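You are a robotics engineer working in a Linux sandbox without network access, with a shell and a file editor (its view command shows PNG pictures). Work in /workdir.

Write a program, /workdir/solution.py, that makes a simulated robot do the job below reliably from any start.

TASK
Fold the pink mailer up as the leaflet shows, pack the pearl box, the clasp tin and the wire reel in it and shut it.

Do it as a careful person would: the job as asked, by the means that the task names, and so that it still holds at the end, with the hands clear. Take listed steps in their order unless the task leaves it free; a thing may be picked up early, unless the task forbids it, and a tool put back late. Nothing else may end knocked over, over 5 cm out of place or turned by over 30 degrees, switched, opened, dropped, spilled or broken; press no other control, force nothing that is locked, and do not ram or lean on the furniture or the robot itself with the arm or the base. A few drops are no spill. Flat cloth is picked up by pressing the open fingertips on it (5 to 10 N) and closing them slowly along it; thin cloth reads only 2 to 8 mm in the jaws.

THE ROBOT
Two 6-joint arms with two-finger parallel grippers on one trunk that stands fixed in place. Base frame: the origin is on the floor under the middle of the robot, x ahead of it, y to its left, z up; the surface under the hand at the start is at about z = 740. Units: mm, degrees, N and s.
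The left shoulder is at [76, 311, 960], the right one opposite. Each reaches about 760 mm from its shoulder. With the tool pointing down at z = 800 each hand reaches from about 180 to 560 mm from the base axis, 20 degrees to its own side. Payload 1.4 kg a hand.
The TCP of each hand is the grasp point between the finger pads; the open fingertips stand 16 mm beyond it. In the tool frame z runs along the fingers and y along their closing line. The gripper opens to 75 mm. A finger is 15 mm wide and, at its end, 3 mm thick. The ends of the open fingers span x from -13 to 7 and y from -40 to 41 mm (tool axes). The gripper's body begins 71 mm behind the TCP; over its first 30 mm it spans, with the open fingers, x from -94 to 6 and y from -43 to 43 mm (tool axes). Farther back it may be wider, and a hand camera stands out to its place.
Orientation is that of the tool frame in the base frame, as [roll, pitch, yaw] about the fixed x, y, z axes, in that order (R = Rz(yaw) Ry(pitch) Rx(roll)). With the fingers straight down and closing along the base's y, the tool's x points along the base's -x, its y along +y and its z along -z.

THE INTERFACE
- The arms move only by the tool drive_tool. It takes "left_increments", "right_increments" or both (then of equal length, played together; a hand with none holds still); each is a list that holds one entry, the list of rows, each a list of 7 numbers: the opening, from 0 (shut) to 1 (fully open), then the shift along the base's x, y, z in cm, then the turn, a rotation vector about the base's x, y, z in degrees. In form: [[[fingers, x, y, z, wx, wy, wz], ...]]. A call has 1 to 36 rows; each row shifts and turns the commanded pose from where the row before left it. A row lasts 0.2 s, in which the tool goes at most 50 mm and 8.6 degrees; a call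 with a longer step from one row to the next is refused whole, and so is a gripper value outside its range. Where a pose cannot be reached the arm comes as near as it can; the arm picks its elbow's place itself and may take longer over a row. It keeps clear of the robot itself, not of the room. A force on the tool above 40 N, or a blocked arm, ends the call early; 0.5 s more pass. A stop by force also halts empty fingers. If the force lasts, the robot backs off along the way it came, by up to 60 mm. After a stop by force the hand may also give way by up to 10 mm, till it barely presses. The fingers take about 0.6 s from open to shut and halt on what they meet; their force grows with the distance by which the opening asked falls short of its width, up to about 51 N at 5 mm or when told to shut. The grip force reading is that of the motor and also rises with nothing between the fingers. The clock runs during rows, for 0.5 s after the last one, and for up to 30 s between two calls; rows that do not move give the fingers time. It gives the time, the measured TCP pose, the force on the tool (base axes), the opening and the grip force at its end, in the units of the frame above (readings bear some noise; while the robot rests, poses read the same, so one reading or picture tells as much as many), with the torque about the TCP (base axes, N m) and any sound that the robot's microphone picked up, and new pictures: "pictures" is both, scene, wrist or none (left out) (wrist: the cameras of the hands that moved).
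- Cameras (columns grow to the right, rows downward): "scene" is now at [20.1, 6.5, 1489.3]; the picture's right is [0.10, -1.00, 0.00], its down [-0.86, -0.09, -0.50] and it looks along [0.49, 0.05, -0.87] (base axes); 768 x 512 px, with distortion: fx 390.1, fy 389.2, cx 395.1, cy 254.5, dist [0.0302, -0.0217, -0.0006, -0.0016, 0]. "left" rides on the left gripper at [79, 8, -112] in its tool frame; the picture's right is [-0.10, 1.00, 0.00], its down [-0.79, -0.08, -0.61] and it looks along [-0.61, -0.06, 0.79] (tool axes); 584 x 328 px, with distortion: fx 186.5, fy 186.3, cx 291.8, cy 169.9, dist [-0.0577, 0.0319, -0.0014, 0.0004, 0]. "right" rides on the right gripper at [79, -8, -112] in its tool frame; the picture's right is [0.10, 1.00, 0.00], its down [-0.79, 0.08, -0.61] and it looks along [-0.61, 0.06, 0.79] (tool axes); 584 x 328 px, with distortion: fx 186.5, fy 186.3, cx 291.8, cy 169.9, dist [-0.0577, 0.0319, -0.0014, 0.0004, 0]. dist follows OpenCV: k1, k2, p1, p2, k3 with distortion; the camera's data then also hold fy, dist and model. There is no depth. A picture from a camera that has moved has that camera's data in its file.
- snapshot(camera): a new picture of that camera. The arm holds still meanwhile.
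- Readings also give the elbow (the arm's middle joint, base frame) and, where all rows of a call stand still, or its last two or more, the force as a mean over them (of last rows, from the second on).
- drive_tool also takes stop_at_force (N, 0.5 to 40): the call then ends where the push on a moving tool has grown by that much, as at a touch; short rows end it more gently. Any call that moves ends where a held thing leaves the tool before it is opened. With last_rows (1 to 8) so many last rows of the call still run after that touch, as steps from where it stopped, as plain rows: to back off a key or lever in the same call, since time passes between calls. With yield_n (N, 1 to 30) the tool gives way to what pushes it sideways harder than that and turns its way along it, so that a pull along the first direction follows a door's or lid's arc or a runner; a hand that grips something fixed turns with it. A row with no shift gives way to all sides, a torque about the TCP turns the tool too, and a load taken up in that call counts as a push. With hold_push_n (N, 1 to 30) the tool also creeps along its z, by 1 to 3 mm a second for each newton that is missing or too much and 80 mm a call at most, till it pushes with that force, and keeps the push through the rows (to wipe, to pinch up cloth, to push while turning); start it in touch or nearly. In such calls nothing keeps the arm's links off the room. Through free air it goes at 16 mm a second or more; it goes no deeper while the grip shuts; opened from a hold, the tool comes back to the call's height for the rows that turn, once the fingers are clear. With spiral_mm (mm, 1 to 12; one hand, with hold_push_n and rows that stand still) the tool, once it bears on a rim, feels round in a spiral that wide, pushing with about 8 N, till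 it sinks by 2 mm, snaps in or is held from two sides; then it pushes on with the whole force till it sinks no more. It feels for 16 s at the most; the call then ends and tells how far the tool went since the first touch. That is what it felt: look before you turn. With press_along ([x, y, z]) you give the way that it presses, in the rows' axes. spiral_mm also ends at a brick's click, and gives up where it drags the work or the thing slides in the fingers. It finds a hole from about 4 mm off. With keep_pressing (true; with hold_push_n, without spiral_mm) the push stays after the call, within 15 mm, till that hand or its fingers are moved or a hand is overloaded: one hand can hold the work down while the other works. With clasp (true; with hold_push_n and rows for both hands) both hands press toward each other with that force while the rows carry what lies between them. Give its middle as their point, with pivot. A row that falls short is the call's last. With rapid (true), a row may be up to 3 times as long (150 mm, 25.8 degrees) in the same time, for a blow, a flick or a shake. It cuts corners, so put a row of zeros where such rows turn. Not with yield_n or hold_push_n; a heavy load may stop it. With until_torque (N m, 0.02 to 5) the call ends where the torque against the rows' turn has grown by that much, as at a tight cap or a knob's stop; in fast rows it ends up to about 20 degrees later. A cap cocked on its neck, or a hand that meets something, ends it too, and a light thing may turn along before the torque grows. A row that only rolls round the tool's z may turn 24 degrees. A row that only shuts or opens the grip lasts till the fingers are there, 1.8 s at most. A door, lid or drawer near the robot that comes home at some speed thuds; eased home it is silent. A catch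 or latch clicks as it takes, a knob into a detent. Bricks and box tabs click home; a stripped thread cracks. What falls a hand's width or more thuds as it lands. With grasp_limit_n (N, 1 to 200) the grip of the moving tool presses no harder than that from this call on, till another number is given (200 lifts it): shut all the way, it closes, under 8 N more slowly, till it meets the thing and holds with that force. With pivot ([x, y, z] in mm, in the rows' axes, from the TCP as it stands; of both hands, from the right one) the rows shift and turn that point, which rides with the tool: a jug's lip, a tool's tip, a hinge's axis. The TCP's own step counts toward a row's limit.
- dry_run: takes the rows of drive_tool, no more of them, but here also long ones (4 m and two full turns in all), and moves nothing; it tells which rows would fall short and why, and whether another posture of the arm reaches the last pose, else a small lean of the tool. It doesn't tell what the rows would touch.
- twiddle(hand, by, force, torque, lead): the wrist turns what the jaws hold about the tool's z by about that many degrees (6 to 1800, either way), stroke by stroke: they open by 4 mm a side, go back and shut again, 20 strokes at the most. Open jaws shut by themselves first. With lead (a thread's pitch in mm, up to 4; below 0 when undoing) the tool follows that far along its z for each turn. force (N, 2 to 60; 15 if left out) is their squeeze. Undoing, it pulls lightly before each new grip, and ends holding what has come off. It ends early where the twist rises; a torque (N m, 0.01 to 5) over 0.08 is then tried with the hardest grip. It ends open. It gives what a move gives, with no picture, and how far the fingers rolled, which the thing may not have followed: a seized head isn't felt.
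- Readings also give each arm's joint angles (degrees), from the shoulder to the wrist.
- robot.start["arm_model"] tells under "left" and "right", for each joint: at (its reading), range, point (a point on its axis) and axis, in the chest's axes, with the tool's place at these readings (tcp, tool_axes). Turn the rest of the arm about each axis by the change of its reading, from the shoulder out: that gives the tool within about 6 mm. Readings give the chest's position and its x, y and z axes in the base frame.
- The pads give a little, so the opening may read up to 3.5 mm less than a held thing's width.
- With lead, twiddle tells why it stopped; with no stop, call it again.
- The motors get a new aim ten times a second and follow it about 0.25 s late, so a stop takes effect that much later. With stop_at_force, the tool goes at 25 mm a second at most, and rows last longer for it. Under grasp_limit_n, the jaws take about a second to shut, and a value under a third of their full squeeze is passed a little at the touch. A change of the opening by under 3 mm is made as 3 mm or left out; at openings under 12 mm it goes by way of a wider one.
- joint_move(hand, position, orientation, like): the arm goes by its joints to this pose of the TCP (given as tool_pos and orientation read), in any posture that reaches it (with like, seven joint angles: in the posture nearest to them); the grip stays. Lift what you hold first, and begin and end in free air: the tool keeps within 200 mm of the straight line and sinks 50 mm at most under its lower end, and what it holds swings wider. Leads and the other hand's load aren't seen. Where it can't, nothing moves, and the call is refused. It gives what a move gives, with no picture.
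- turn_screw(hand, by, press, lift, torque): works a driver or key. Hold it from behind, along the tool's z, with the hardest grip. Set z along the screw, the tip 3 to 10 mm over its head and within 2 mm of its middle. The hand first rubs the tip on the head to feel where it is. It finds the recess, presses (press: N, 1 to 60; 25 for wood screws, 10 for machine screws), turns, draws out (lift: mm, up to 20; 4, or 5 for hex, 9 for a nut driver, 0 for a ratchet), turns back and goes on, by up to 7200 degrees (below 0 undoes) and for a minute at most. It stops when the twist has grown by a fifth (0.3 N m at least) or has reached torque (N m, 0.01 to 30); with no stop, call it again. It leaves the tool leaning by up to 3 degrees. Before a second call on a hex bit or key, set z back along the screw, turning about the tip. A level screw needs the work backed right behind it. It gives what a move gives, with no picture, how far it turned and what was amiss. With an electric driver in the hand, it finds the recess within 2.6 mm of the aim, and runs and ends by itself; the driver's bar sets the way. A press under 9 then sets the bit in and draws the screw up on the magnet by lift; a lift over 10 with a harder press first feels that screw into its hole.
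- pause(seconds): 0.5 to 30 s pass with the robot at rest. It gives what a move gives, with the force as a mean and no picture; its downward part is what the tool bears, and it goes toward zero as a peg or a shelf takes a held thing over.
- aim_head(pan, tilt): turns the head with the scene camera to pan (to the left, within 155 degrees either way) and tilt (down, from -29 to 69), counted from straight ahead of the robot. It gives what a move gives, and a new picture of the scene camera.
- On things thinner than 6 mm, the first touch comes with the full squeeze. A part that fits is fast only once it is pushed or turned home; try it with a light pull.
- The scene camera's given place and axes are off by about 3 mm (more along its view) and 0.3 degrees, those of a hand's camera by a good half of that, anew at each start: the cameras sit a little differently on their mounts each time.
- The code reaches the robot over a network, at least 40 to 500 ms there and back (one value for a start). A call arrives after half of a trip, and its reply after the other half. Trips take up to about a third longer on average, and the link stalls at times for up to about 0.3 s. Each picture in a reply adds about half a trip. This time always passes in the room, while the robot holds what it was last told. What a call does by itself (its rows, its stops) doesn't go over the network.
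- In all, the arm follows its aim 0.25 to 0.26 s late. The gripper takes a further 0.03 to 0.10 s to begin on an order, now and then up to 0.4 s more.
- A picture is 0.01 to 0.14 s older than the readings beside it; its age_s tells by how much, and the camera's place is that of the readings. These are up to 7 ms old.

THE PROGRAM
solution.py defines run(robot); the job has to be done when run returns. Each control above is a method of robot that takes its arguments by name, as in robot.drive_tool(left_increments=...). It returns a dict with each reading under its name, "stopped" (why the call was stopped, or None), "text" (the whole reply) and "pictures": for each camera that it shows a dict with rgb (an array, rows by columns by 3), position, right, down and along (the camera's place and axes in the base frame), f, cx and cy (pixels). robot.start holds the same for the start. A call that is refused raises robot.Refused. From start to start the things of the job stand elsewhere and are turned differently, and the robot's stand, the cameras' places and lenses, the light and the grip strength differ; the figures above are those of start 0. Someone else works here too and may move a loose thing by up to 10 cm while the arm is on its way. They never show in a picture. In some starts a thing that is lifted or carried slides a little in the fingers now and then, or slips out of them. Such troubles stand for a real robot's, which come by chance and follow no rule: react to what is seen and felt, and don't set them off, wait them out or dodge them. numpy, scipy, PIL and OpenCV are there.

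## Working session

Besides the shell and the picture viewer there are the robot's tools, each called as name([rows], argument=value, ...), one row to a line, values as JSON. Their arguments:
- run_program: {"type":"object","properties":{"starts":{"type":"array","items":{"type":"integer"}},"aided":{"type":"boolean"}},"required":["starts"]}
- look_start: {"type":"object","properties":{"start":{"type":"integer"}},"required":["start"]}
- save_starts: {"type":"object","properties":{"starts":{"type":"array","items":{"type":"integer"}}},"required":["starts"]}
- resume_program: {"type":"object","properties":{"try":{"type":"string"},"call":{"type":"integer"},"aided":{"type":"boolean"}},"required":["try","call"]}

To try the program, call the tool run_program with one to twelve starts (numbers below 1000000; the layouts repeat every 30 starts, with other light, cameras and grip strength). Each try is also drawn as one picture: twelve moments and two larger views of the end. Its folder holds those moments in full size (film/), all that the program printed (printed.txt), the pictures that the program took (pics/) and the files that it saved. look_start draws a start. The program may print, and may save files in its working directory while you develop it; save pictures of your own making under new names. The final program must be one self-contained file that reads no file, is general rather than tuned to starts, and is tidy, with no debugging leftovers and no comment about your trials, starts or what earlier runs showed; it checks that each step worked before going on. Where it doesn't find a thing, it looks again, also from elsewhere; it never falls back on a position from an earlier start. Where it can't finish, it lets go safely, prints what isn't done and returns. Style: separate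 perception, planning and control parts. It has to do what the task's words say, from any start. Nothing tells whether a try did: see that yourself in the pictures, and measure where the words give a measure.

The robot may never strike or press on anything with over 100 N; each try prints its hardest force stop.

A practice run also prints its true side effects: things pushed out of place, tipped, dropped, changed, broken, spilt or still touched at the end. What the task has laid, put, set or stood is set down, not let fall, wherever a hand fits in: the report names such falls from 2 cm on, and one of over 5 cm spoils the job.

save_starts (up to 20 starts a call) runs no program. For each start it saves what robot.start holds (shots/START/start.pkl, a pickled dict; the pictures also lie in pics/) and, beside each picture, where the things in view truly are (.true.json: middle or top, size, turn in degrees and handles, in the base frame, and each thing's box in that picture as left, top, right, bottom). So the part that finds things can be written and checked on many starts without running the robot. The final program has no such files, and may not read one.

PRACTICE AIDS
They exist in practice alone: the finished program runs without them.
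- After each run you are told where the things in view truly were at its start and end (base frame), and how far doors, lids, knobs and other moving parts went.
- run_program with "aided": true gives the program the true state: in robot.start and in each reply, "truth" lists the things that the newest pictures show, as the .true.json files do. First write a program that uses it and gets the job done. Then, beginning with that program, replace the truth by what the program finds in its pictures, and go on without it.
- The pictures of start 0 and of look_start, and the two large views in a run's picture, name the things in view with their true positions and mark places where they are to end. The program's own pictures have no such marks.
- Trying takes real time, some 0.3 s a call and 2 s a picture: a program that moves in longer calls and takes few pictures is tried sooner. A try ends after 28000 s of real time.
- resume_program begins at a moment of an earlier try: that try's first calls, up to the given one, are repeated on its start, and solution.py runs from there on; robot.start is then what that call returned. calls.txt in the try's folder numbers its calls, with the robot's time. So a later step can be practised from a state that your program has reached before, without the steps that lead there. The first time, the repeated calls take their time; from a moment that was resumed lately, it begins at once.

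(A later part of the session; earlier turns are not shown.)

```bash
cd /workdir; cat dev/steps.py
```

```text
STARTS= {8: [394.0, -21.0], 27: [449.0, -20.0], 15: [456.0, -76.0]}
def slant(h,azimuth,elevation,roll=0):
    s=SIGN[h]; z=vec(-s*sin(azimuth)*cos(elevation),cos(azimuth)*cos(elevation),-sin(elevation))
    side=vec(-s*cos(azimuth),-sin(azimuth),0); below=vec(s*sin(azimuth)*sin(elevation),-cos(azimuth)*sin(elevation),-cos(elevation))
    return tool_axes(z,below*cos(roll)+side*sin(roll))
def pressing(R,press,most=0.2):
    z=R[:,2]; hor=vec(z[0],z[1],0)/max(-z[2],0.1); n=np.linalg.norm(hor)
    return press*(hor*min(1,most/max(n,1e-6))-EZ)
def G(p,R,gap=0,force=(0,0,0),contact=(0,0,0)): return Goal(Pose(vec(*p),R),gap,vec(*force),vec(*contact))
def hold(x,h,at,R,press=16,gap=0,up=90):
    P=Pose(vec(*at,3),R)
    x.travel(**{h:Goal(P.shifted(-R[:,2]*up+EZ*30),gap)}); x.move(**{h:[Goal(P.shifted(-R[:,2]*up*0.3+EZ*6),gap),Goal(P.shifted(EZ*6),gap)]}); x.m.settle(h,tolerance=2)
    x.move(**{h:[Goal(P.shifted(-EZ),gap),Goal(P,gap,pressing(R,press,0.1))]},speed=80,keep_trim=True); x.show('hold',h)
def unhold(x,h,up=90):
    P=x.tip(h); g=x.goal(h).gap; x.move(**{h:[Goal(P,g),Goal(P.shifted(EZ*8),g),Goal(P.shifted(-P.R[:,2]*up+EZ*30),g)]},speed=100)
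def behind(name,ang,point,R,rest=0,lift=4.5,gap=0,lean=0):
    pan=PANELS[name]; P=Mailer(None).folded(ang).placements()[name]; a=ang[name]
    width=np.ptp(pan.outline@pan.axis); r=(vec(*point,0)-pan.crease)@pan.outward
    f=0.026*width*max(0,a-max(rest,0.52*a))/r
    return Goal(Pose(P.apply(vec(*point,-lift)),R),gap,P.R[:,2]*f+P.R@pan.outward*f*np.tan(np.radians(lean)))
def pinch2(x,h,edge,out,length,R0,angles,press=17,grip=8,off=0,tilt=3,inward=3,wait=3,trace=False):
    gap=min(75,length+off+8); mid=edge-out*(length+off-gap/2); axis=np.cross(out,EZ)
    P=Pose(mid,R0).turned(axis*-tilt,mid)
    s=np.sign(P.R[:,1]@-out); B=vec(0,s*gap/2,0); side=pressing(R0,press,0.15)
    x.travel(**{h:Goal(P.shifted(EZ*60),gap)})
    x.move(**{h:Goal(P.shifted(EZ*7),gap)}); x.m.settle(h)
    x.move(**{h:[Goal(P,gap,contact=B),Goal(P,gap,side,B*0.6)]},speed=60,keep_trim=True)
    piv=Pose(x.tip(h).p,P.R).apply(B); piv[2]=2
    def at(a,f,g,share=1):
        Q=Pose(piv,turn(axis*a)@P.R); b=vec(0,s*g/2,0); return Goal(Pose(Q.apply(-b),Q.R),0,(side-out*inward)*f/press,b*share)
    x.move(**{h:at(0,press,length+off,0.6)},keep_trim=True,rest=5,grasp_limit_n=grip); g=x.m[h].gap+2
    if trace:
        x.see(h); x.show('shut',h)
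        for a in angles:
            x.move(**{h:at(a,press,g)},keep_trim=True,speed=70,pictures='wrist'); x.show(f'{a:.0f} grip {x.spy.log[-1]["r"][h+"_gripper_force"]}',h)
            if x.m[h].gap<g-15: break
        x.spy.pause(seconds=wait)
    else: x.move(**{h:[at(a,press,g) for a in angles]},keep_trim=True,speed=70,rest=wait*5)
    print('pinch',g-2,x.m[h].gap,x.m[h].force)
    gap=min(75,x.m[h].gap+12); a=angles[-1]*0.7; Q=at(a,4,g).pose
    x.move(**{h:[at(a,4,g),Goal(Q.shifted(EZ*2),gap),Goal(Q.shifted(EZ*5),gap),Goal(Q.shifted(-Q.R[:,2]*30+EZ*10),gap),Goal(Pose(mid+EZ*75,R0),gap)]},keep_trim=True,speed=80)
def bp(r,f,X,az,el,F=0):
    return G((X,56.5+r*cos(f),1.5+r*sin(f)),slant(RIGHT,az,el,90),0,(0,-F*sin(f),F*cos(f)))
def drag(x,h,at,target,press=9,gap=75,roll=None,speed=70,el=80):
    """target: (cx,cy,yaw) world"""
    T=Pose(vec(target[0],target[1],740),turn(EZ*target[2])); M=x.M
    d=wrap(target[2]-np.degrees(np.arctan2(M.R[1,0],M.R[0,0])))
    a=M.apply(vec(*at,3)); b=T.apply(vec(*at,3))
    def g(s,f=press,dz=0):
        R=turn(EZ*d*(s-0.5))@tool_axes(-EZ,-EX); R=turn(EZ*(roll or 0))@R
        return Goal(Pose(a+(b-a)*s+EZ*dz,R),gap,-EZ*f)
    x.m.travel({h:g(0,0,70)}); x.m.move({h:[g(0,0,6)]}); x.m.settle(h,tolerance=2)
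    x.m.move({h:[g(0,0,-1),g(0)]},speed=60,keep_trim=True)
    p0=x.m[h].tip
    x.m.move({h:[g(s) for s in np.linspace(0,1,6)[1:]]},speed=speed,keep_trim=True)
    p1=x.m[h].tip
    print('drag',d,'hand moved',p1.p-p0.p,turn_vector(p1.R@p0.R.T),'want',b-a,'F',x.m[h].force)
    x.m.move({h:[Goal(p1,gap),Goal(p1.shifted(EZ*10),gap),Goal(p1.shifted(EZ*70),gap)]},speed=80)
GRIPS=[vec(s*a,b,3) for s in (-1,1) for a,b in ((120,-88),(120,88),(130,0),(110,185))]
def yaw_of(M): return np.degrees(np.arctan2(M.R[1,0],M.R[0,0]))
def station(x,y,yaw): return Pose(vec(x,y,740),turn(EZ*yaw))
def between(M,T,s,c=vec(0,50,0)):
    R=turn(EZ*s*wrap(yaw_of(T)-yaw_of(M)))@M.R
    return Pose(M.apply(c)*(1-s)+s*T.apply(c)-R@c,R)
def upright(h,p,el):
    d=unit((p-vec(60,-300*SIGN[h],0))*vec(1,1,0)); return tool_axes(d*cos(el)-EZ*sin(el),-d)
def ease(model,P):
    q=model.joints(P); pts=model.chain(q)[0]
    return min(model.margin(P),q[2]-40,(P.apply(vec(76,0,-127))[0]-180)/3,(pts[4][0]-180)/3)
def plan_shove(models,M,T,edge,skip=()):
    for share in (1,0.8,0.65,0.5,0.4,0.3,0.2):
        path=[between(M,T,s*share) for s in np.linspace(0,1,6)]; opts={h:{} for h in SIDES}
        for h in SIDES:
            for i,g in enumerate(GRIPS):
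                if i in skip: continue
                pts=np.array([P.apply(g) for P in path])
                if pts[:,0].min()<max(edge+45,285): continue
                for el in (88,80,72,64):
                    R=upright(h,pts.mean(0),el)
                    if min(ease(models[h],Pose(p,R)) for p in pts)>12: opts[h][i]=(pts,R,el); break
        best=None
        for i,(a,Ra,ea) in opts[LEFT].items():
            for j,(b,Rb,eb) in opts[RIGHT].items():
                if (a[:,1]-b[:,1]).min()<170: continue
                sc=min(ea,eb)+0.1*min(np.linalg.norm(a[0]-b[0]),300)
                if best is None or sc>best[0]: best=(sc,share,{LEFT:(a,Ra),RIGHT:(b,Rb)},(i,j,ea,eb))
        if best: return best
def shove(x,T,edge=190,press=5,mu=0.7,skip=()):
    b=plan_shove({h:x.m[h].model for h in SIDES},x.M,T,edge,skip); P=b[2]
    def G2(h,k,dz=0,f=0,drag=0):
        pts,R=P[h]; d=pts[min(k+1,5)]-pts[max(k-1,0)]
        return Goal(Pose(pts[k]+EZ*dz,R),0,f*(drag*d/max(np.linalg.norm(d),3)-EZ))
    x.m.travel({h:G2(h,0,70) for h in SIDES}); x.m.move({h:[G2(h,0,6)] for h in SIDES}); x.m.settle(*SIDES,tolerance=2)
    x.m.move({h:[G2(h,0,-1),G2(h,0,0,press),G2(h,0,0,press,mu)]+[G2(h,k,0,press,mu) for k in range(1,6)] for h in SIDES},speed=70,keep_trim=True)
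    print('shove',b[1],b[3],'want',between(x.M,T,b[1]).p[:2],round(yaw_of(between(x.M,T,b[1]))),*[f'{h[0]} e{x.m[h].tip.p-x.m[h].goal.pose.p} F{x.m[h].force}' for h in SIDES])
    E={h:Pose(x.m[h].tip.p,P[h][1]) for h in SIDES}
    x.m.move({h:[Goal(E[h],0,-EZ*press),Goal(E[h].shifted(EZ*5)),Goal(E[h].shifted(EZ*70))] for h in SIDES},speed=80)
def back_goal(a,rest=56,r=69,X=70,lean=8):
    T=(40,62,90,102,120,135,150)
    az=np.interp(a,T,(86,90,96,98,104,106,106)); el=np.interp(a,T,(21,21,23,26,32,38,42))
    n=vec(0,-sin(a),cos(a)); u=vec(0,cos(a),sin(a))
    M=4.94*max(0,a-max(rest,0.55*(a-12)))+25*cos(a)*(a>rest)+18*max(0,a-140)
    return G(vec(X,56.5,1.5)+u*r-n*4.5,slant(RIGHT,az,el,90),0,(n-u*np.tan(np.radians(lean)))*M/r)
def hold_path(x,h,way,R,press=16,gap=0):
    P=Pose(vec(*way[-1],3),R)
    x.travel(**{h:Goal(Pose(vec(*way[0]),R),gap)}); x.move(**{h:[Goal(Pose(vec(*p),R),gap) for p in way[1:-1]]+[Goal(P.shifted(EZ*6),gap)]}); x.m.settle(h,tolerance=2)
    x.move(**{h:[Goal(P.shifted(-EZ),gap),Goal(P,gap,pressing(R,press,0.1))]},speed=80,keep_trim=True); x.show('hold',h)
def unhold_path(x,h,way):
    P=x.tip(h); g=x.goal(h).gap; x.move(**{h:[Goal(P,g),Goal(P.shifted(EZ*8),g)]+[Goal(Pose(vec(*p),P.R),g) for p in way[-2::-1]]},speed=100)
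LIFT=[(133,10,108,70,27,0.5),(133,20,108,72,20,0.8),(133,20,106,74,11,0.8),(125,20,72,76,11,0.9),(100,28,70,80,13,1.4),(76,38,70,84,16,2.3),(56,52,70,87,19,3.4),(54,70,70,92,22,4),(54,88,70,96,25,4.3)]
def back_wall1(x,trace=True):
    h=RIGHT; way=[(10,-25,80),(10,-10)]
    hold_path(x,LEFT,way,slant(LEFT,25,58,-70),press=15)
    g=bp(133,3.3,160,70,30)
    x.travel(right=Goal(g.pose.shifted(EZ*60))); x.move(right=g); x.m.settle(h)
    x.move(right=bp(133,3.3,108,70,30,0.3),speed=40,keep_trim=True)
    if trace:
        x.see(); x.show('under',h)
        for w in LIFT: x.move(right=bp(*w),speed=60); x.see(); x.show(str(w),h)
        x.spy.pause(seconds=3)
    else: x.move(right=[bp(*w) for w in LIFT],speed=60,rest=15)
    g=bp(54,32,72,86,21)
    x.move(right=[bp(54,70,70,92,22,1.5),bp(54,50,70,88,20,0),g,Goal(g.pose.shifted(EX*100+EZ*15))],speed=80); x.see(); x.show('off',h)
    unhold_path(x,LEFT,way)
def back_wall2(x,rest,top=150,trace=True):
    h=RIGHT; way=[(0,-14,80),(0,-14)]
    hold_path(x,LEFT,way,slant(LEFT,0,35,-90),press=15)
    g=back_goal(rest-15,r=54)
    x.travel(right=Goal(g.pose.shifted(EX*100+EZ*15))); x.move(right=g); x.m.settle(h,tolerance=2)
    for seq in ((rest,62,75,90),(102,112,122),(135,143,top)):
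        x.move(right=[back_goal(a,rest,r=54) for a in seq],speed=60)
        if trace: x.see(); x.show(f'{seq[-1]}',h)
    x.m.settle(h); x.spy.pause(seconds=8); x.see(); x.show('held',h,LEFT)
    g=back_goal(75,88,r=54)
    x.move(right=[back_goal(a,88,r=54) for a in (135,120,105,90)]+[g,Goal(g.pose.shifted(EX*100+EZ*15))],speed=80); x.see(); x.show('off',h)
    unhold_path(x,LEFT,way)
def ear_goal(h,end,b,R,rest=0,r=40,z=22,wall=88,extra=0):
    n=f'{h} {end} ear'; F=Mailer(None).folded({end+' wall':wall,n:b}).placements()[n]
    p=F.apply(vec(SIGN[h]*(95+r),END_SIGN[end]*(56.5+z),-5-extra))
    M=1.56*max(0,b-max(rest,0.6*(b-6)))
    return Goal(Pose(p,R),0,F.R[:,2]*M/r)
def holder(h,X,Y,az,el,roll,press=15,gap=0,z=3):
    R=slant(h,az,el,roll); return Goal(Pose(vec(-SIGN[h]*X,Y,z),R),gap,pressing(R,press,0.1))
def press_on(x,h,g,way):
    way=[vec(-SIGN[h]*a,b,c) for a,b,c in way]
    x.travel(**{h:Goal(g.pose.shifted(way[0]),g.gap)}); x.move(**{h:[Goal(g.pose.shifted(w),g.gap) for w in way[1:]+[EZ*6]]}); x.m.settle(h,tolerance=2)
    x.move(**{h:[Goal(g.pose.shifted(-EZ),g.gap),g]},speed=80,keep_trim=True); x.show('hold',h); x.held=(h,g,way)
def let_go(x):
    h,g,way=x.held; P=Pose(x.tip(h).p,g.pose.R)
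    x.move(**{h:[Goal(P,g.gap),Goal(P.shifted(EZ*8),g.gap)]+[Goal(g.pose.shifted(w),g.gap) for w in way[::-1]]},speed=100)
def wall_moment(a,rest): return 4.94*max(0,a-max(rest,0.6*(a-12)))+25*max(0,a-137)
def front_goal(a,rest=15,X0=28,r=50,S=(75,64,-20),E=(50,32,-75)):
    W='front wall'; P=Mailer(None).folded({W:a}).placements()[W]; M=wall_moment(a,rest)
    R=slant(RIGHT,*(vec(*S)+(vec(*E)-S)*np.clip((a-45)/105,0,1)))
    if a<65:
        p=P.apply(vec(X0,-119.5,-1.5))+R[:,2]*14-EY*5.5; p[2]=max(p[2],7); F=EY*M/(63*sin(a)); c=(0,0,-14)
    else:
        p=P.apply(vec(X0,-56.5-r,-5)); F=P.R[:,2]*M/r; c=(0,0,0)
    return G(p,R,0,F-EX*0.25*F[1],c)
def front_wall(x,top=152,trace=True):
    h=RIGHT; press_on(x,LEFT,holder(LEFT,-78,25,77,51,-25),[(-40,-25,110),(-5,-5,50)]); fg=lambda a,**k: front_goal(a,X0=-28,**k)
    g=fg(15); s=Goal(g.pose.shifted(-EY*16))
    x.travel(right=Goal(s.pose.shifted(EZ*70))); x.move(right=s); x.m.settle(h,tolerance=2)
    for seq in ((20,30,45),(60,75,90),(105,120,135),(143,top)):
        push(x,[fg(a) for a in seq],speed=60)
        if trace: x.see(); x.show(f'{seq[-1]}',h)
    x.m.settle(h); x.spy.pause(seconds=6); x.see(); x.show('held',h,LEFT)
    g=fg(80,rest=90)
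    push(x,[fg(a,rest=88) for a in (135,120,105,90)]+[Goal(g.pose.shifted(-EY*15)),Goal(g.pose.shifted(vec(40,-25,60)))],speed=80); x.see(); x.show('off',h)
    park(x,RIGHT); let_go(x)
def push(x,goals,share=0.8,**kw):
    h,g,_=x.held
    def brace(p):
        side=p.force*vec(1,1,0); down=max(0,-p.force[2]); n=np.linalg.norm(side)
        return replace(g,force=g.force*max(0.65,1-down/30)-share*side*max(0,n-0.35*down)/max(n,1e-6))
    x.move(**{OTHER[h]:goals,h:[brace(p) for p in goals]},**kw)
def ear_step(h,end,b,rest=0,wall=86,extra=0,E=None):
    a,c=np.array(E or EAR[end]); T=(0,45,90,120,152)
    g=ear_goal(h,end,b,slant(h,*(a+(c-a)*np.clip(b/152,0,1))),rest,r=43,z=np.interp(b,T,(10,15,24,17,10)),wall=wall,extra=extra)
    if not rest: g.force=g.force+EZ*np.interp(b,T,(0,0.4,0,-1.2,-1.8))
    return g
EAR={'back':((88,36,60),(12,42,10)),'front':((35,42,-15),(88,46,5))}
def ears(x,h,top=152,trace=True,ends=('back','front')):
    press_on(x,OTHER[h],holder(OTHER[h],-58,-9,14,62,12),[(-10,-30,110),(0,-5,50)]); s=SIGN[h]
    for end in ends:
        w=x.spy.ang[end+' wall']; e=END_SIGN[end]
        g=ear_step(h,end,-32,wall=w); out=Goal(g.pose.shifted(vec(s*50,0,60)))
        x.travel(**{h:out}); x.move(**{h:[Goal(g.pose.shifted(vec(s*25,0,8))),g]}); x.m.settle(h,tolerance=2)
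        for seq in ((0,20,45),(70,90),(110,130),(140,top)):
            push(x,[ear_step(h,end,b,wall=w) for b in seq],speed=60)
            if trace: x.see(); x.show(f'{end} {seq[-1]}',h)
        x.m.settle(h,ignore=EZ); x.spy.pause(seconds=4); x.see(); x.show('held',h)
        g=ear_step(h,end,70,90,wall=w)
        push(x,[ear_step(h,end,b,90,wall=w) for b in (130,110,90)]+[g,Goal(g.pose.shifted(vec(s*70,-20,50)))],speed=80); x.see(); x.show('off',h)
    park(x,h); let_go(x)
def hem_angles(h,a,t): return {h+' outer wall':a,h+' wall top':max(0,(t-18*max(0,1-t/70))/2),h+' inner wall':t-max(0,(t-18*max(0,1-t/70))/2)}
def hem_goal(h,a,t,rho,gap,el,lean,F,Y0=-8,az=90):
    s=SIGN[h]; P=Mailer(None).folded(hem_angles(h,a,t)).placements()[h+' inner wall']
    R=turn(EX*lean)@slant(h,az,el,90); up=R[:,1]*np.sign(R[:,1]@vec(-s*sin(el),0,cos(el)))
    p=P.apply(vec(s*(168.1+rho),Y0,-1.5-3*max(0,1-(a+t-el-40)/50)*0))
    return G(p-up*gap/2,R,gap,(s*F[0],0,F[1]))
def nudge_goal(h,end,a,O=None):
    P=Mailer(None).folded({end+' wall':a}).placements()[end+' wall']
    R=slant(h,*(O or {'back':(84,36,0),'front':(35,48,-10)}[end])); X,r={'back':(112,125),'front':(70,45)}[end]
    return Goal(Pose(P.apply(vec(SIGN[h]*X,END_SIGN[end]*(56.5+r),-5)),R),0,P.R[:,2]*(40/r if a>85 else 0))
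def nudge(x,h):
    s=SIGN[h]
    for end in ('back','front'):
        g=nudge_goal(h,end,52); out=Goal(g.pose.shifted(vec(s*70,-15,25) if end=='back' else vec(s*20,-10,60)))
        x.travel(**{h:out}); x.move(**{h:g}); x.m.settle(h,tolerance=2)
        push(x,[nudge_goal(h,end,a) for a in (70,94)],speed=50); x.m.settle(h); x.see(); x.show('nudge',h)
        g=nudge_goal(h,end,80); push(x,[g,Goal(g.pose.shifted(vec(s*90,0,20) if end=='back' else vec(s*20,-10,60)))]+([Goal(g.pose.shifted(vec(s*120,-90,20)))] if end=='back' else []))
HEM=[(8,24,45,0,30,0,(0,0.4)),(30,37,45,0,28,0,(-0.5,0.2)),(50,44,45,0,24,4,(-0.8,0)),(55,48,45,30,22,6,(-0.8,0)),(60,54,45,60,20,8,(-1,-0.3)),(70,75,45,60,32,18,(-1.2,-1)),
     (78,100,47,56,60,30,(-1.2,-1.5)),(85,125,50,50,81,30,(-1.5,-2)),(89,150,50,36,89,30,(-2,-2.5))]
def wing_point(h,b,r=40,along=62,lift=5,bw=87,lid=0):
    P=Mailer(None).folded({'back wall':bw,'lid':lid,h+' lid wing':b}).placements()[h+' lid wing']
    return P.apply(vec(SIGN[h]*(87+r),119.5+along,lift)),P.R[:,2]
def flatten(x,h):
    R=slant(h,35,40,0); g=lambda b: G(wing_point(h,b)[0],R)
    x.travel(**{h:Goal(g(45).pose.shifted(-R[:,2]*50))}); x.move(**{h:[g(45),g(15),g(-18)]},speed=60); x.m.settle(h,tolerance=2); x.see(); x.show('flat',h)
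    x.move(**{h:[g(20),Goal(g(20).pose.shifted(-R[:,2]*70))]})
def side(x,h,trace=True,fix=True):
    press_on(x,OTHER[h],holder(OTHER[h],-58,-9,14,62,12),[(-10,-30,110),(0,-5,50)]); s=SIGN[h]; R=slant(h,78,30,90)
    if fix: nudge(x,h)
    else: flatten(x,h)
    x.travel(**{h:G((s*255,-8,70),R)}); x.move(**{h:G((s*245,-8,8),R)}); x.m.settle(h)
    x.move(**{h:G((s*217,-8,8),R)},speed=40,keep_trim=True)
    push(x,[hem_goal(h,*w,az=np.interp(w[4],(30,70),(78,90))) for w in HEM]+[hem_goal(h,90,166,48,22,90,30,(-1,-2))],speed=50); x.see(); x.show('166',h)
    g=hem_goal(h,90,180,45,10,90,30,(0,0)); push(x,[replace(g,gap=20)],speed=50)
    x.m.set_gap({h:0},limit=200); x.see(); x.show('pinch',h)
    x.m.set_gap({h:30}); x.move(**{h:Goal(g.pose.shifted(-g.pose.R[:,2]*70),30)})
    R=slant(h,40,70,0)
    x.move(**{h:[G((s*94,-5,85),R),G((s*94,-5,71),R)]}); x.m.settle(h,tolerance=2)
    x.move(**{h:[G((s*94,-5,66),R),Goal(Pose(vec(s*94,-5,66),R),0,pressing(R,14,0.1))]},speed=50,keep_trim=True)
    x.move(**{h:[G((s*94,-5,68),R),G((s*94,-5,110),R)]}); x.see(); x.show('off',h)
    park(x,h); let_go(x)
TRAY={'back wall':88,'front wall':88,**{f'{h} {n}':v for h in SIDES for n,v in (('back ear',90),('front ear',90),('outer wall',90),('wall top',81),('inner wall',98))}}
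def lid_angles(lid,wing=88,tuck=0): return {**TRAY,'lid':lid,'tuck':tuck,'left lid wing':wing,'right lid wing':wing}
def wing_goal(h,b,lid,phi=58,d=22,a=66,gap=0,back=0,down=0):
    s=SIGN[h]; P=Mailer(None).folded(lid_angles(lid,b)).placements()[h+' lid wing']
    T=P@Pose(vec(s*(87+d),119.5+a,0),tool_axes(-vec(s*cos(phi),sin(phi),0),vec(s*sin(phi),-cos(phi),0)))
    return Goal(T.shifted(-T.R[:,2]*back),gap,-EZ*down)
def seat(x,h):
    s=SIGN[h]; g=x.goal(h); x.move(**{h:Goal(g.pose.shifted(-g.pose.R[:,2]*70),30)})
    R=slant(h,40,70,0)
    x.move(**{h:[G((s*94,-5,85),R),G((s*94,-5,71),R)]}); x.m.settle(h,tolerance=2)
    x.move(**{h:[G((s*94,-5,66),R),Goal(Pose(vec(s*94,-5,66),R),0,pressing(R,14,0.1))]},speed=50,keep_trim=True)
    x.move(**{h:[G((s*94,-5,68),R),G((s*94,-5,110),R)]}); x.see(); x.show('off',h)
def curl_goal(lid,t,phi=70,X0=62,r=38,gap=0,back=0,load=0):
    P=Mailer(None).folded(lid_angles(lid,0,t)).placements(); L=P['lid']
    T=P['tuck']@Pose(vec(X0,229+r,0),tool_axes(-vec(sin(phi),cos(phi),0),vec(-cos(phi),sin(phi),0)))
    M=4.3*(t-0.6*max(0,t-12))-4.5*(lid+0.6*max(0,-lid-12))
    return Goal(T.shifted(-T.R[:,2]*back),gap,-load*L.R[:,2]*M/109.5,T.inverse().apply(L.apply(vec(10,229,0))))
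def front_grip(h,X=38,z=40,el=55,gap=0,back=0,press=0):
    R=slant(h,90,el,0); return Goal(Pose(vec(SIGN[h]*X,-57,z)-R[:,2]*back,R),gap,-EZ*press)
def leave_front(x,h):
    x.move(**{h:[front_grip(h),front_grip(h,gap=36)]},rest=2); x.move(**{h:front_grip(h,gap=36,back=70)}); x.held=None
def heading_axes(hd,el):
    d=vec(cos(hd),sin(hd),0); return tool_axes(d*cos(el)-EZ*sin(el),-d)
def item_pose(p,R,floor=0): return Pose(vec(p[0],p[1],floor+8)+R[:,2]*5,R)
def gate(h): return G((SIGN[h]*200,-50,190),slant(h,75,45,0))
SPOT={'pearl box':(0,5,0,57,0),'clasp tin':(-51,2,90,74,11),'wire reel':(53,2,90,74,11)}
def take_front(x,h,press=9,to=None):
    x.travel(**{h:front_grip(h,gap=36,back=70)}); x.move(**{h:front_grip(h,gap=36)}); x.m.settle(h)
    x.m.set_gap({h:0},limit=200)
    if to is not None: x.M=to; x.move(**{h:front_grip(h)},speed=60); x.m.settle(h)
    g=front_grip(h,press=press); x.move(**{h:g},keep_trim=True); x.held=(h,g,[]); x.see(); x.show('front',h)
def grasps(model,h,c,yaw=None,el=None):
    hd=np.degrees(np.arctan2(*(c-model.foot[:2])[::-1])); out=[]
    turns=[(hd+d,abs(d)*0.05) for d in (0,-30,30,-60,60,-90,90)] if yaw is None else [(yaw+k+d,abs(d)*0.9) for k in (0,180) for d in (0,-12,12,-24,24)]
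    for a,cost in turns:
        for e in ([el] if el else (90,82,74,66,57,50,45)):
            for lean in ([0] if el else (0,-6,6,-12,12)):
                R=turn(vec(cos(a),sin(a),0)*lean)@heading_axes(a,e); P=item_pose(c,R,740+abs(lean)*0.45); E=min(ease(model,P)+8,ease(model,P.shifted(EZ*60))+8)
                if E>0: out.append((cost+abs(lean)*2+abs(e-70)*0.1+2*max(0,15-E),a-hd,e,lean,E,P))
    return sorted(out,key=lambda o:o[0])
def land(x,h,g,speed=30):
    a=x.m[h]; a.trim=a.trim+a.model.joints(a.goal.pose)-a.model.joints(a.tip); old=a.model.joints(a.goal.pose)-a.model.joints(a.tip)
    a.goal=replace(a.goal,pose=a.tip); a.trim=a.aim-a.aim_for(a.goal); x.m.move({h:[g]},speed=speed,keep_trim=True)
def pick(x,h,name,el=None):
    it=x.spy.items[name]; c=vec(*it['centre'][:2]); o=grasps(x.m[h].model,h,c,it['yaw'] if name=='pearl box' else None,el)[0]; P=o[-1]; print(name,np.round(o[:-1]))
    x.m.travel({h:Goal(P.shifted(EZ*70),68)}); x.m.move({h:[Goal(P.shifted(EZ*22),68)]}); land(x,h,Goal(P,68)); print('miss',x.m[h].tip.p-P.p); x.m.set_gap({h:0},limit=30)
    x.m.move({h:[Goal(P.shifted(EZ*60))]}); print('up',x.m[h].gap,x.m[h].force)
    if x.m[h].gap<35: raise Failure('missed')
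    return o
def put(x,h,o,to):
    model=x.m[h].model; hd=np.degrees(np.arctan2(*(vec(*to)-model.foot[:2])[::-1])); R=turn(vec(cos(hd),sin(hd),0)*o[3]*0)@heading_axes(hd,o[2]); P=item_pose(to,R,740+abs(o[3])*0.45)
    x.m.travel({h:Goal(P.shifted(EZ*60))}); x.m.move({h:[Goal(P.shifted(EZ*16))]}); land(x,h,Goal(P.shifted(EZ)))
    x.m.set_gap({h:68}); x.m.move({h:[Goal(P.shifted(EZ*70),68)]}); x.m.travel({h:Goal(Pose(vec(270,-SIGN[h]*400,930),tool_axes(-EZ,-EX)),68)}); x.see()
def place(x,h,name):
    X0,Y0,az,el,lean=SPOT[name]; P=item_pose((X0,Y0),turn(EX*lean)@slant(h,az,el,0),3+lean*0.4); w=x.m[h].gap+9
    way=[vec(SIGN[h]*110,-50,130),vec(0,-25,95),vec(0,-6,55)]
    x.travel(**{h:Goal(P.shifted(way[0]))}); x.move(**{h:[Goal(P.shifted(v)) for v in way[1:]]+[Goal(P.shifted(EZ*18))]},speed=90)
    land(x,h,x.W(h,Goal(P.shifted(EZ)))); x.show('placed',h); x.m.set_gap({h:w})
    x.move(**{h:[Goal(P.shifted(v),w) for v in way[::-1]]}); x.see()
    it=x.spy.items[name]; print(name,x.M.inverse().apply(vec(*it['centre'])),it['yaw'],it['tilt'])
def curl(x,top=116,lean=-25,phi=68,end=50):
    h=RIGHT; lid0=x.spy.ang['lid']+x.spy.ang['back wall']-88; cg=lambda L,t,**k: curl_goal(L,t,phi,**k)
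    x.travel(right=gate(h)); x.travel(right=cg(lid0,0,gap=36,back=80)); x.move(right=cg(lid0,0,gap=36)); x.m.settle(h)
    x.m.set_gap({h:0},limit=200)
    push(x,[cg(lean*s,top*s,load=1) for s in np.linspace(0,1,8)[1:]],speed=70)
    x.m.settle(h,tolerance=2); x.spy.pause(seconds=3); x.see(); x.show('held',h)
    push(x,[cg(lean*0.8,top*0.8),cg(-10,72),cg(5,62),cg(14,56),cg(4,end-3),cg(3,end),cg(3,end,gap=30),cg(3,end,gap=30,back=85)],speed=70); x.see(); x.show('off',h)
def wings_in(x,top=92,low=36,phi=45,d=40,a0=74):
    def both(b,lid,**k): return {h:wing_goal(h,b,lid,phi,d,a0,**k) for h in SIDES}
    def path(L): return {h:[p[h] for p in L] for h in SIDES}
    L=x.spy.ang['lid']+x.spy.ang['back wall']-88
    x.travel(**both(0,L,gap=36,back=70)); x.move(**both(0,L,gap=36)); x.m.settle(*SIDES)
    x.m.set_gap({h:0 for h in SIDES},limit=200); x.see(); x.show('grip',*SIDES)
    x.move(**path([both(b,L,down=1) for b in np.linspace(0,top,7)[1:]]),speed=70); x.m.settle(*SIDES,tolerance=1.5); x.see(); x.show('in',*SIDES)
    x.move(**path([both(91,a,down=1.5) for a in np.linspace(L,low,4)[1:]]),speed=50); x.m.settle(*SIDES,tolerance=1.5); x.see(); x.show('low',*SIDES)
    h=RIGHT; g=lambda **k: wing_goal(h,90,low,phi,d,a0,**k)
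    x.move(right=[g(),g(gap=12)],left=wing_goal(LEFT,91,low,phi,d,a0,down=2.5),rest=2,keep_trim=True); x.move(right=[g(gap=12,back=28),Goal(g(gap=12,back=28).pose.shifted(vec(45,0,25)),12)],speed=60)
    x.held=(LEFT,x.goal(LEFT),[replace(wing_goal(LEFT,90,low,phi,d,a0,gap=gp,back=bk)) for gp,bk in ((0,0),(12,0),(12,28))]); x.held=(LEFT,x.goal(LEFT),[])
    x.travel(right=gate(h)); x.see(); x.show('one',LEFT)
def ridge_goal(L,t=56,r=11,X0=15,lift=0,down=0,el=56):
    P=Mailer(None).folded(lid_angles(L,88,t)).placements()['tuck']
    return Goal(Pose(P.apply(vec(X0,229+r,-1.5))+EZ*(3+lift),slant(RIGHT,85,el,0)),0,-EZ*down)
def lower_lid(x,low=36,phi=45,d=40,a0=74,to=57):
    h=RIGHT; a=x.spy.ang; L,t=a['lid']+a['back wall']-88,a['tuck']
    x.travel(right=Goal(ridge_goal(L,t,lift=30).pose.shifted(vec(70,-10,0)))); x.move(right=[ridge_goal(L,t,lift=22),ridge_goal(L,t,lift=7)]); x.m.settle(h)
    x.move(right=ridge_goal(L,t,down=4),speed=30,keep_trim=True); x.see(); x.show('on',h)
    g=lambda **k: wing_goal(LEFT,90,low,phi,d,a0,**k)
    x.move(left=[g(),g(gap=12)],rest=2,keep_trim=True); x.move(left=[g(gap=12,back=28),Goal(g(gap=12,back=28).pose.shifted(vec(-45,0,25)),12)],speed=60); x.held=None; x.travel(left=gate(LEFT)); x.see(); x.show('free',h)
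    for L in (40,49,to):
        x.move(right=ridge_goal(L,down=4),speed=30,keep_trim=True); x.see(); x.show(f'{L}',h)
    x.spy.pause(seconds=3)
    x.move(right=[ridge_goal(to),ridge_goal(to-6,lift=4),ridge_goal(40,lift=25)],speed=25); x.see(); x.show('off',h)
def press_goal(L,a=92,X0=0,lift=0,down=0):
    P=Mailer(None).folded(lid_angles(L)).placements()['lid']
    return Goal(Pose(P.apply(vec(X0,119.5+a,-1.5))+EZ*(3+lift),slant(RIGHT,70,68,0)),0,-EZ*down)
def corner_goal(L,t,r=41,c=56,X0=10,tilt=None,wide=None,down=0,lift=0,h=RIGHT,lean=30):
    P=Mailer(None).folded(lid_angles(L,88,t)).placements()
    front=P['tuck'].apply(vec(X0,229+r,-1.5)); rear=P['lid'].apply(vec(X0,229-c,-1.5)); d=rear-front
    gap=wide or np.linalg.norm(d); th=np.degrees(np.arctan2(d[2],d[1])) if tilt is None else tilt
    y=vec(0,cos(th),sin(th)); R=turn(EX*th)@slant(h,90,90-lean,0)
    return Goal(Pose(front+y*gap/2+EZ*lift-R[:,2]*2,R),gap,-EZ*down)
def corner(x):
    h=RIGHT; a=x.spy.ang; L,t=a['lid']+a['back wall']-88,a['tuck']; cg=corner_goal
    s=lambda lift: cg(L,t,tilt=-10,wide=74,lift=lift)
    x.move(right=[s(35),s(8)]); x.m.settle(h); x.see(); x.show('ready',h)
    for tag,g in (('a',cg(L+3,t+10,tilt=-10,wide=74,down=1)),('44 86',cg(44,86,tilt=-10,wide=74,down=2)),('48 94',cg(48,94,down=2.5)),('50 106',cg(50,106,down=3.5)),('51 120',cg(51,120,down=4)),('59 120',cg(59,120,down=4)),('66 117',cg(66,117,down=4))):
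        x.move(right=g,speed=30,keep_trim=True,grasp_limit_n=200); x.see(); x.show(tag,h)
    g=x.goal(h); x.move(right=[Goal(g.pose,g.gap+14),Goal(g.pose.shifted(EZ*55),g.gap+14)],speed=60); x.see(); x.show('off',h)
def press_lid(x):
    h=RIGHT; a=x.spy.ang; L=a['lid']+a['back wall']-88
    x.move(right=[press_goal(L,lift=35),press_goal(L,lift=8)]); x.m.settle(h,tolerance=2)
    for L1,f in ((max(L,72),2),(82,3),(92,6),(92,12)):
        x.move(right=press_goal(L1,down=f),speed=30,keep_trim=True); x.see(); x.show(f'press {L1:.0f}',h)
    x.spy.pause(seconds=4)
    x.move(right=[press_goal(92),press_goal(90,lift=50)],speed=30); x.see(); x.show('off',h); x.travel(right=gate(h)); x.spy.pause(seconds=10); x.see(); x.show('end')
```

```bash
cd /workdir; cat src/d_perception.py src/d2_calibration.py
```

```text
# ======================================================================================
# Perception
# ======================================================================================

class Picture:
    """An undistorted picture as maps of colour, with its camera and the pixels that are clear."""

    def __init__(self, shot):
        self.lens = np.array([[shot["f"], 0, shot["cx"]], [0, shot["fy"], shot["cy"]], [0, 0, 1]])
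        axes = Rotation.from_matrix(np.column_stack([shot["right"], shot["down"], shot["along"]]))
        self.camera = Pose(vec(*shot["position"]), axes.as_matrix())
        rgb = np.asarray(shot["rgb"], np.float32)
        size = [-(-n // 16) * 16 for n in rgb.shape[1::-1]]
        maps = cv2.initUndistortRectifyMap(self.lens, vec(*shot["dist"]), None, self.lens, size, cv2.CV_32FC1)
        inside = cv2.remap(np.ones(rgb.shape[:2], np.uint8), *maps, cv2.INTER_NEAREST)
        self.clear = cv2.erode(inside, np.ones((5, 5), np.uint8))
        rgb = cv2.GaussianBlur(cv2.remap(rgb, *maps, cv2.INTER_LINEAR), (0, 0), 0.6)
        red, green, blue = np.log(rgb + 8).transpose(2, 0, 1)
        self.light, self.warmth = (red + green + blue) / 3, red - blue
        magenta = red + blue - 2 * green
        card = cv2.erode((abs(magenta - 0.4) < 0.17).astype(np.uint8), np.ones((5, 5), np.uint8)) > 0
        level = np.median(magenta[card]) if card.sum() > 300 else 0.38
        self.pink = np.clip((magenta - level + 0.26) / 0.2, 0, 1) * (self.warmth > -0.3)

    def project(self, points, camera=None):
        """Pixels of points; those behind the camera land far outside the picture."""
        local = (camera or self.camera).inverse().apply(points)
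        return local[..., :2] / np.maximum(local[..., 2:], 4) * self.lens.diagonal()[:2] + self.lens[:2, 2]

    def at_height(self, pixel, z):
        ray = self.camera.R @ np.linalg.solve(self.lens, vec(*pixel, 1))
        return self.camera.p + ray * (z - self.camera.p[2]) / ray[2]

    def sample(self, values, points):
        return map_coordinates(values, np.moveaxis(self.project(points), -1, 0)[::-1], order=1)

    def hide(self, bodies):
        """Marks the pixels that convex bodies may cover."""
        for points in bodies:
            if self.camera.inverse().apply(points)[:, 2].max() > 15:
                cv2.fillConvexPoly(self.clear, cv2.convexHull(self.project(points).astype(np.int32)), 0)


class View:
    """A window of a picture in which a drawing of a model is compared with a map of what is seen."""

    def __init__(self, picture, seen, around, margin):
        pixels, limit = picture.project(around), np.array(seen.shape[::-1])
        self.low = np.clip((pixels.min(0) - margin) // 16 * 16, 0, limit - 16).astype(int)
        high = np.clip((pixels.max(0) + margin) // 16 * 16 + 16, self.low + 16, limit).astype(int)
        window = np.s_[self.low[1]:high[1], self.low[0]:high[0]]
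        self.picture, self.levels = picture, {}
        self.seen, self.clear = seen[window].astype(np.float32), picture.clear[window].astype(np.float32)

    def misfit(self, layers, grain):
        """Drawing less picture, at `grain` pixels a cell. A layer is polygons and their value."""
        size = (self.seen.shape[1] // grain, self.seen.shape[0] // grain)
        if grain not in self.levels:
            self.levels[grain] = [cv2.resize(a, size, interpolation=cv2.INTER_AREA)
                                  for a in (self.seen * self.clear, self.clear)]
        seen, clear = self.levels[grain]
        canvas = np.zeros((size[1] * 4, size[0] * 4), np.uint8)
        for polygons, value in layers:
            corners = ((polygons - self.low + 0.5) * 4 / grain - 0.5) * 16
            cv2.fillPoly(canvas, corners.round().astype(np.int32), 255 * value, cv2.LINE_8, 4)
        drawn = cv2.resize(canvas, size, interpolation=cv2.INTER_AREA) * np.float32(1 / 255)
        return cv2.GaussianBlur(drawn * clear - seen, (0, 0), 1.0).ravel()


def fit(misfit, spread, step, grains):
    """Robust Gauss-Newton from coarse to fine: the best offsets and what the pictures tell of them.

    `step` is the change of each offset that moves the drawing by about a pixel.
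    """
    offsets, prior = np.zeros(len(spread)), np.diag(1 / vec(*spread) ** 2)
    for grain in grains:
        steps = 0.7 * grain * vec(*step)
        for _ in range(7):
            error = misfit(offsets, grain)
            slopes = np.array([misfit(offsets + d, grain) - misfit(offsets - d, grain)
                               for d in np.diag(steps)]) / (2 * steps[:, None])
            weighted = slopes * (3 / (1 + (error / 0.35) ** 2))
            information = weighted @ slopes.T
            change = np.linalg.solve(information + prior, -weighted @ error - prior @ offsets)
            offsets = offsets + np.clip(1.2 * change, -3 * steps, 3 * steps)
            if (abs(change) < 0.15 * steps).all():
                break
    return offsets, information


class MailerDrawing:
    """Draws the mailer as a camera sees it: pink faces, and cut edges that are not pink."""

    ORIGIN = vec(-240, -130)

    def __init__(self):
        self.chart = np.full((430, 480), -1, np.int32)
        for index, panel in enumerate(PANELS.values()):
            cv2.fillPoly(self.chart, [(panel.outline[:, :2] - self.ORIGIN).round().astype(np.int32)], index)
        self.outlines, owners, cuts = [], [], []
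        for index, (name, panel) in enumerate(PANELS.items()):
            corners = panel.outline
            points = np.vstack([np.linspace(a, b, int(np.linalg.norm(b - a) / 14) + 1, endpoint=False)
                                for a, b in zip(corners, np.roll(corners, -1, 0))])
            self.outlines.append(np.array([points + EZ * CARD / 2, points - EZ * CARD / 2]))
            joined = [p for n, p in PANELS.items() if p.parent and name in (n, p.parent)]
            for a, b in zip(points, np.roll(points, -1, 0)):
                if not any(abs((vec(a, b) - p.crease) @ p.outward).max() < 0.1 for p in joined):
                    owners.append(index)
                    cuts.append([a + EZ * CARD / 2, b + EZ * CARD / 2, b - EZ * CARD / 2, a - EZ * CARD / 2])
        self.owners, self.cuts = np.array(owners), np.array(cuts)

    def layers(self, mailer, picture, camera=None):
        poses = [mailer.frame @ pose for pose in mailer.placements().values()]
        camera = camera or picture.camera
        faces = [(face[None], 1) for pose, outline in zip(poses, self.outlines)
                 for face in picture.project(pose.apply(outline), camera)]
        origins, axes = np.array([pose.p for pose in poses]), np.array([pose.R for pose in poses])
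        cuts = self.cuts @ axes[self.owners].transpose(0, 2, 1) + origins[self.owners, None]
        outward = np.cross(cuts[:, 1] - cuts[:, 0], cuts[:, 0] - cuts[:, 3])
        outward /= np.linalg.norm(outward, axis=1, keepdims=True)
        middles = cuts.mean(1) + outward
        facing = ((camera.p - middles) * outward).sum(1) > 0
        cuts, middles = cuts[facing], middles[facing]
        starts, eye = (middles - origins[:, None]) @ axes, (camera.p - origins[:, None]) @ axes
        share = starts[..., 2] / (starts[..., 2] - eye[..., 2] + 1e-9)
        hits = starts[..., :2] + share[..., None] * (eye - starts)[..., :2] - self.ORIGIN
        hits = np.clip(hits, 0, (479, 429)).round().astype(int)
        struck = self.chart[hits[..., 1], hits[..., 0]] == np.arange(len(poses))[:, None]
        hidden = (struck & (share > 0) & (share < 1)).any(0)
        return faces + [(picture.project(cuts[~hidden], camera), 0)]


DRAWING = MailerDrawing()


def mailer_view(picture, mailer, margin=40):
    return View(picture, picture.pink, mailer.corners(), margin)


def mailer_misfit(views, mailer, grain):
    return np.concatenate([view.misfit(DRAWING.layers(mailer, view.picture), grain) for view in views])


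def mailer_cost(views, mailer, grain=2):
    return np.log1p((mailer_misfit(views, mailer, grain) / 0.35) ** 2).sum()


def fit_mailer(views, mailer, creases=(), grains=(4, 2, 1)):
    """The mailer moved on the table, and folded at the given creases, to match the pictures."""
    def changed(x):
        moved = Mailer(mailer.frame.turned(EZ * x[2], mailer.frame.p).shifted(vec(x[0], x[1], 0)), mailer.angles)
        return moved.folded({name: mailer.angles[name] + by for name, by in zip(creases, x[3:])})

    levers = [max(PANELS[name].length, {"back wall": 150, "lid": 130}.get(name, 50)) for name in creases]
    offsets, _ = fit(lambda x, grain: mailer_misfit(views, changed(x), grain),
                     [40, 40, 15] + [10] * len(creases), [2, 2, 0.8] + [150 / r for r in levers], grains)
    return changed(offsets)


def search_mailer(picture, mailer, yaws):
    """Looks for the mailer, folded as given, all over the picture and at all these headings."""
    card = cv2.morphologyEx((picture.pink > 0.5) * picture.clear, cv2.MORPH_OPEN, np.ones((3, 3), np.uint8))
    count, _, stats, middles = cv2.connectedComponentsWithStats(card)
    if count < 2 or stats[1:, cv2.CC_STAT_AREA].max() < 1500:
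        return None
    corners = mailer.placed(Pose(np.zeros(3))).corners()
    middle = (corners.min(0) + corners.max(0)) / 2
    spot = picture.at_height(middles[1 + stats[1:, cv2.CC_STAT_AREA].argmax()], TABLE_Z + middle[2])
    views = [View(picture, picture.pink, spot[None], 180)]
    guesses = [mailer.placed(on_table(*(spot - turn(EZ * yaw) @ middle)[:2], yaw)) for yaw in yaws]
    guesses = [fit_mailer(views, guess, grains=(8, 4)) for guess in guesses]
    return fit_mailer(views, min(guesses, key=lambda guess: mailer_cost(views, guess)), grains=(2, 1))


def scan_crease(views, mailer, name, angles):
    return min((mailer.folded({name: angle}) for angle in angles), key=lambda m: mailer_cost(views, m))


def mismatch(view, mailer):
    """Share of the mailer's area in the picture that the model fails to explain."""
    wrong = abs(view.misfit(DRAWING.layers(mailer, view.picture), 2)) > 0.6
    return 4 * wrong.sum() / max((view.seen * view.clear).sum(), 500)


@dataclass
class Table:
    """The free depth of the table: from its front edge to the foot of the leaflet."""
    edge: float
    leaflet: float

    def holds(self, point, margin=0.0):
        return self.edge + margin < point[0] < self.leaflet - margin and abs(point[1]) < 600 - margin


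def table_grid(xs, ys):
    return np.stack(np.meshgrid(xs, ys, [TABLE_Z], indexing="ij"), -1)[:, :, 0]


def wood_colour(picture):
    """Warmth and lightness of the table top."""
    grid = table_grid(np.arange(360, 680, 8.0), np.arange(-560, 560, 8.0))
    warmth, light, pink, clear = (picture.sample(values, grid) for values in
                                  (picture.warmth, picture.light, picture.pink, picture.clear))
    bare = (clear > 0) & (pink < 0.2) & (warmth > 0.25)
    return (np.median(warmth[bare]), np.median(light[bare])) if bare.sum() > 30 else (0.65, 4.3)


def find_table(picture):
    wood, _ = wood_colour(picture)
    xs, ys = np.arange(180, 960, 2.0), np.arange(-540, 541, 4.0)
    warmth, pink, clear = (picture.sample(values, table_grid(xs, ys))
                           for values in (picture.warmth, picture.pink, picture.clear))
    known = (clear > 0) & (pink < 0.2)
    bare = ((warmth > wood - 0.14) & known).sum(1)
    edge = xs[np.argmin(np.cumsum((bare - 0.6 * known.sum(1))[xs < 450]))]
    paper = ((warmth < wood - 0.3) & known).sum(1) * 4
    behind = (paper > 250) & (xs > edge + 380)
    return Table(edge, xs[behind.argmax()] if behind.any() else xs[-1])


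def find_items(picture, items, table):
    """Poses of those items that the picture shows whole, told apart by colour and size."""
    wood, wood_light = wood_colour(picture)
    foreign = np.clip((wood - 0.2 - picture.warmth) / 0.28, 0, 1) * (1 - picture.pink)
    foreign = cv2.GaussianBlur(foreign, (0, 0), 0.7)
    solid = cv2.morphologyEx((foreign > 0.5) * picture.clear, cv2.MORPH_OPEN, np.ones((5, 5), np.uint8))
    count, labels, stats, middles = cv2.connectedComponentsWithStats(solid)
    best = {}
    for label in range(1, count):
        spot = picture.at_height(middles[label], TABLE_Z + ITEM_HEIGHT / 2)
        if not table.holds(spot, 5) or picture.camera.inverse().apply(spot)[2] < 0:
            continue
        blob = labels == label
        blue = np.percentile(picture.warmth[blob], 30) < wood - 1.1
        dark = np.percentile(picture.light[blob], 30) < wood_light - 0.1
        name = "clasp tin" if blue else "wire reel" if dark else "pearl box"
        for item in (i for i in items if i.name == name):
            pose, error = fit_item(picture, foreign, item, spot, stats[label, cv2.CC_STAT_AREA])
            if error < best.get(name, (None, 0.3))[1]:
                best[name] = pose, error
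    return {name: pose for name, (pose, _) in best.items()}


def fit_item(picture, foreign, item, spot, area):
    """Lays the item's outline over a blob: its pose, and the share of its area that does not match."""
    def outline(x):
        pose = on_table(spot[0] + x[0], spot[1] + x[1], x[2])
        return cv2.convexHull(picture.project(item.corners(pose)).astype(np.float32))[:, 0]

    def misfit(x, grain):
        return view.misfit([(outline(x)[None], 1)], grain)

    expected = cv2.contourArea(outline(np.zeros(3)))
    if not 0.55 < area / expected < 1.7:
        return None, np.inf
    view = View(picture, foreign, item.corners(on_table(*spot[:2], 0)), 0.3 * np.sqrt(expected))
    yaw = 0 if item.round else min(range(0, 180, 15), key=lambda a: (misfit(vec(0, 0, a), 1) ** 2).sum())
    scale = np.linalg.norm(spot - picture.camera.p) / picture.lens[0, 0]
    offsets, _ = fit(lambda x, grain: misfit(x + EZ * yaw, grain), (15, 15, 15), (scale, scale, 2 * scale), (2, 1))
    best = offsets + EZ * yaw
    near = np.zeros(view.seen.shape, np.uint8)
    cv2.fillConvexPoly(near, (1.25 * outline(best) - 0.25 * outline(best).mean(0) - view.low).astype(np.int32), 1)
    wrong = (abs(misfit(best, 1)) > 0.5) | (view.clear.ravel() == 0)
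    return on_table(spot[0] + best[0], spot[1] + best[1], best[2]), (wrong * near.ravel()).sum() / expected


@dataclass
class Sighting:
    """A camera's pose against the flat blank, as one picture shows it."""
    side: str        # None for the scene camera
    q: np.ndarray
    mount: Pose
    picture: Picture
    placing: int     # which of the blank's places it shows
    pose: Pose = None
    weight: np.ndarray = None


def nudged(pose, offsets):
    return pose @ Pose(offsets[:3], turn(offsets[3:]))


class Calibration:
    """Finds the errors of both arms and of the scene camera from pictures of the flat blank."""

    SCENE_SPREAD = vec(3, 3, 5, 0.3, 0.3, 0.3)
    SCATTER = vec(0.9, 0.9, 0.9, 0.3, 0.3, 0.3)    # of a hand camera about its arm's model

    def __init__(self, models):
        self.models, self.scene_errors = models, np.zeros(6)
        self.placings, self.sightings = [], []

    def camera(self, sighting, errors=None):
        if sighting.side is None:
            return nudged(sighting.mount, self.scene_errors if errors is None else errors[None])
        return self.models[sighting.side].camera(sighting.q, sighting.mount, errors and errors[sighting.side])

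    def measure(self, sighting, spread, grains):
        """Moves the camera till the blank, drawn where it is believed to lie, matches the picture."""
        blank, picture = Mailer(self.placings[sighting.placing]), sighting.picture
        camera = picture.camera = self.camera(sighting)
        view = mailer_view(picture, blank, 16 + 8 * grains[0])
        reach = np.linalg.norm(blank.corners() - camera.p, axis=1).mean() / picture.lens[0, 0]
        step = vec(0.7 * reach, 0.7 * reach, 1.5 * reach, *vec(45, 45, 110) / picture.lens[0, 0])
        offsets, information = fit(
            lambda x, grain: view.misfit(DRAWING.layers(blank, picture, nudged(camera, x)), grain),
            spread, step, grains)
        picture.camera = nudged(camera, offsets)
        sighting.pose = blank.frame.inverse() @ picture.camera
        doubt = np.linalg.inv(information * (0.5 if sighting.side else 0.2) + np.eye(6) * 1e-4)
        doubt += np.diag(self.SCATTER ** 2) * bool(sighting.side)
        sighting.weight = np.linalg.inv(np.linalg.cholesky(doubt)) * (mismatch(view, blank) < 0.2)

    def adjust(self):
        """Solves for the errors and the blank's places that explain all sightings together."""
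        def unpack(x):
            errors = {LEFT: x[:16], RIGHT: x[16:32], None: x[32:38]}
            return errors, [on_table(*place) for place in x[38:].reshape(-1, 3)]

        def residuals(x):
            errors, placings = unpack(x)
            misses = []
            for s in self.sightings:
                miss = (placings[s.placing] @ s.pose).inverse() @ self.camera(s, errors)
                misses.append(s.weight @ np.r_[miss.p, turn_vector(miss.R)])
            misses = np.array(misses)
            misses /= (1 + (misses ** 2).sum(1, keepdims=True) / 15) ** 0.35
            return np.r_[misses.ravel(), x[:38] / spread]

        spread = np.r_[ArmModel.ERROR_SPREAD, ArmModel.ERROR_SPREAD, self.SCENE_SPREAD]
        start = np.r_[self.models[LEFT].errors, self.models[RIGHT].errors, self.scene_errors,
                      np.ravel([(*frame.p[:2], yaw_of(frame)) for frame in self.placings])]
        result = least_squares(residuals, start, x_scale="jac", ftol=1e-4, max_nfev=12)
        errors, self.placings = unpack(result.x)
        self.scene_errors = errors[None]
        for side in SIDES:
            self.models[side].errors = errors[side]
        self.result = result

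    def learn(self, sightings):
        """Takes in new sightings, first roughly and then finely."""
        known = bool(self.sightings)
        self.sightings += sightings
        for rough in (not known, False):
            for s in sightings:
                spread = [12] * 3 + [4] * 3 if rough else [4] * 3 + [1.2] * 3
                self.measure(s, spread if s.side else 2 * self.SCENE_SPREAD,
                             (16, 8, 4, 2) if rough and s.side else (4, 2, 1))
            self.adjust()
```

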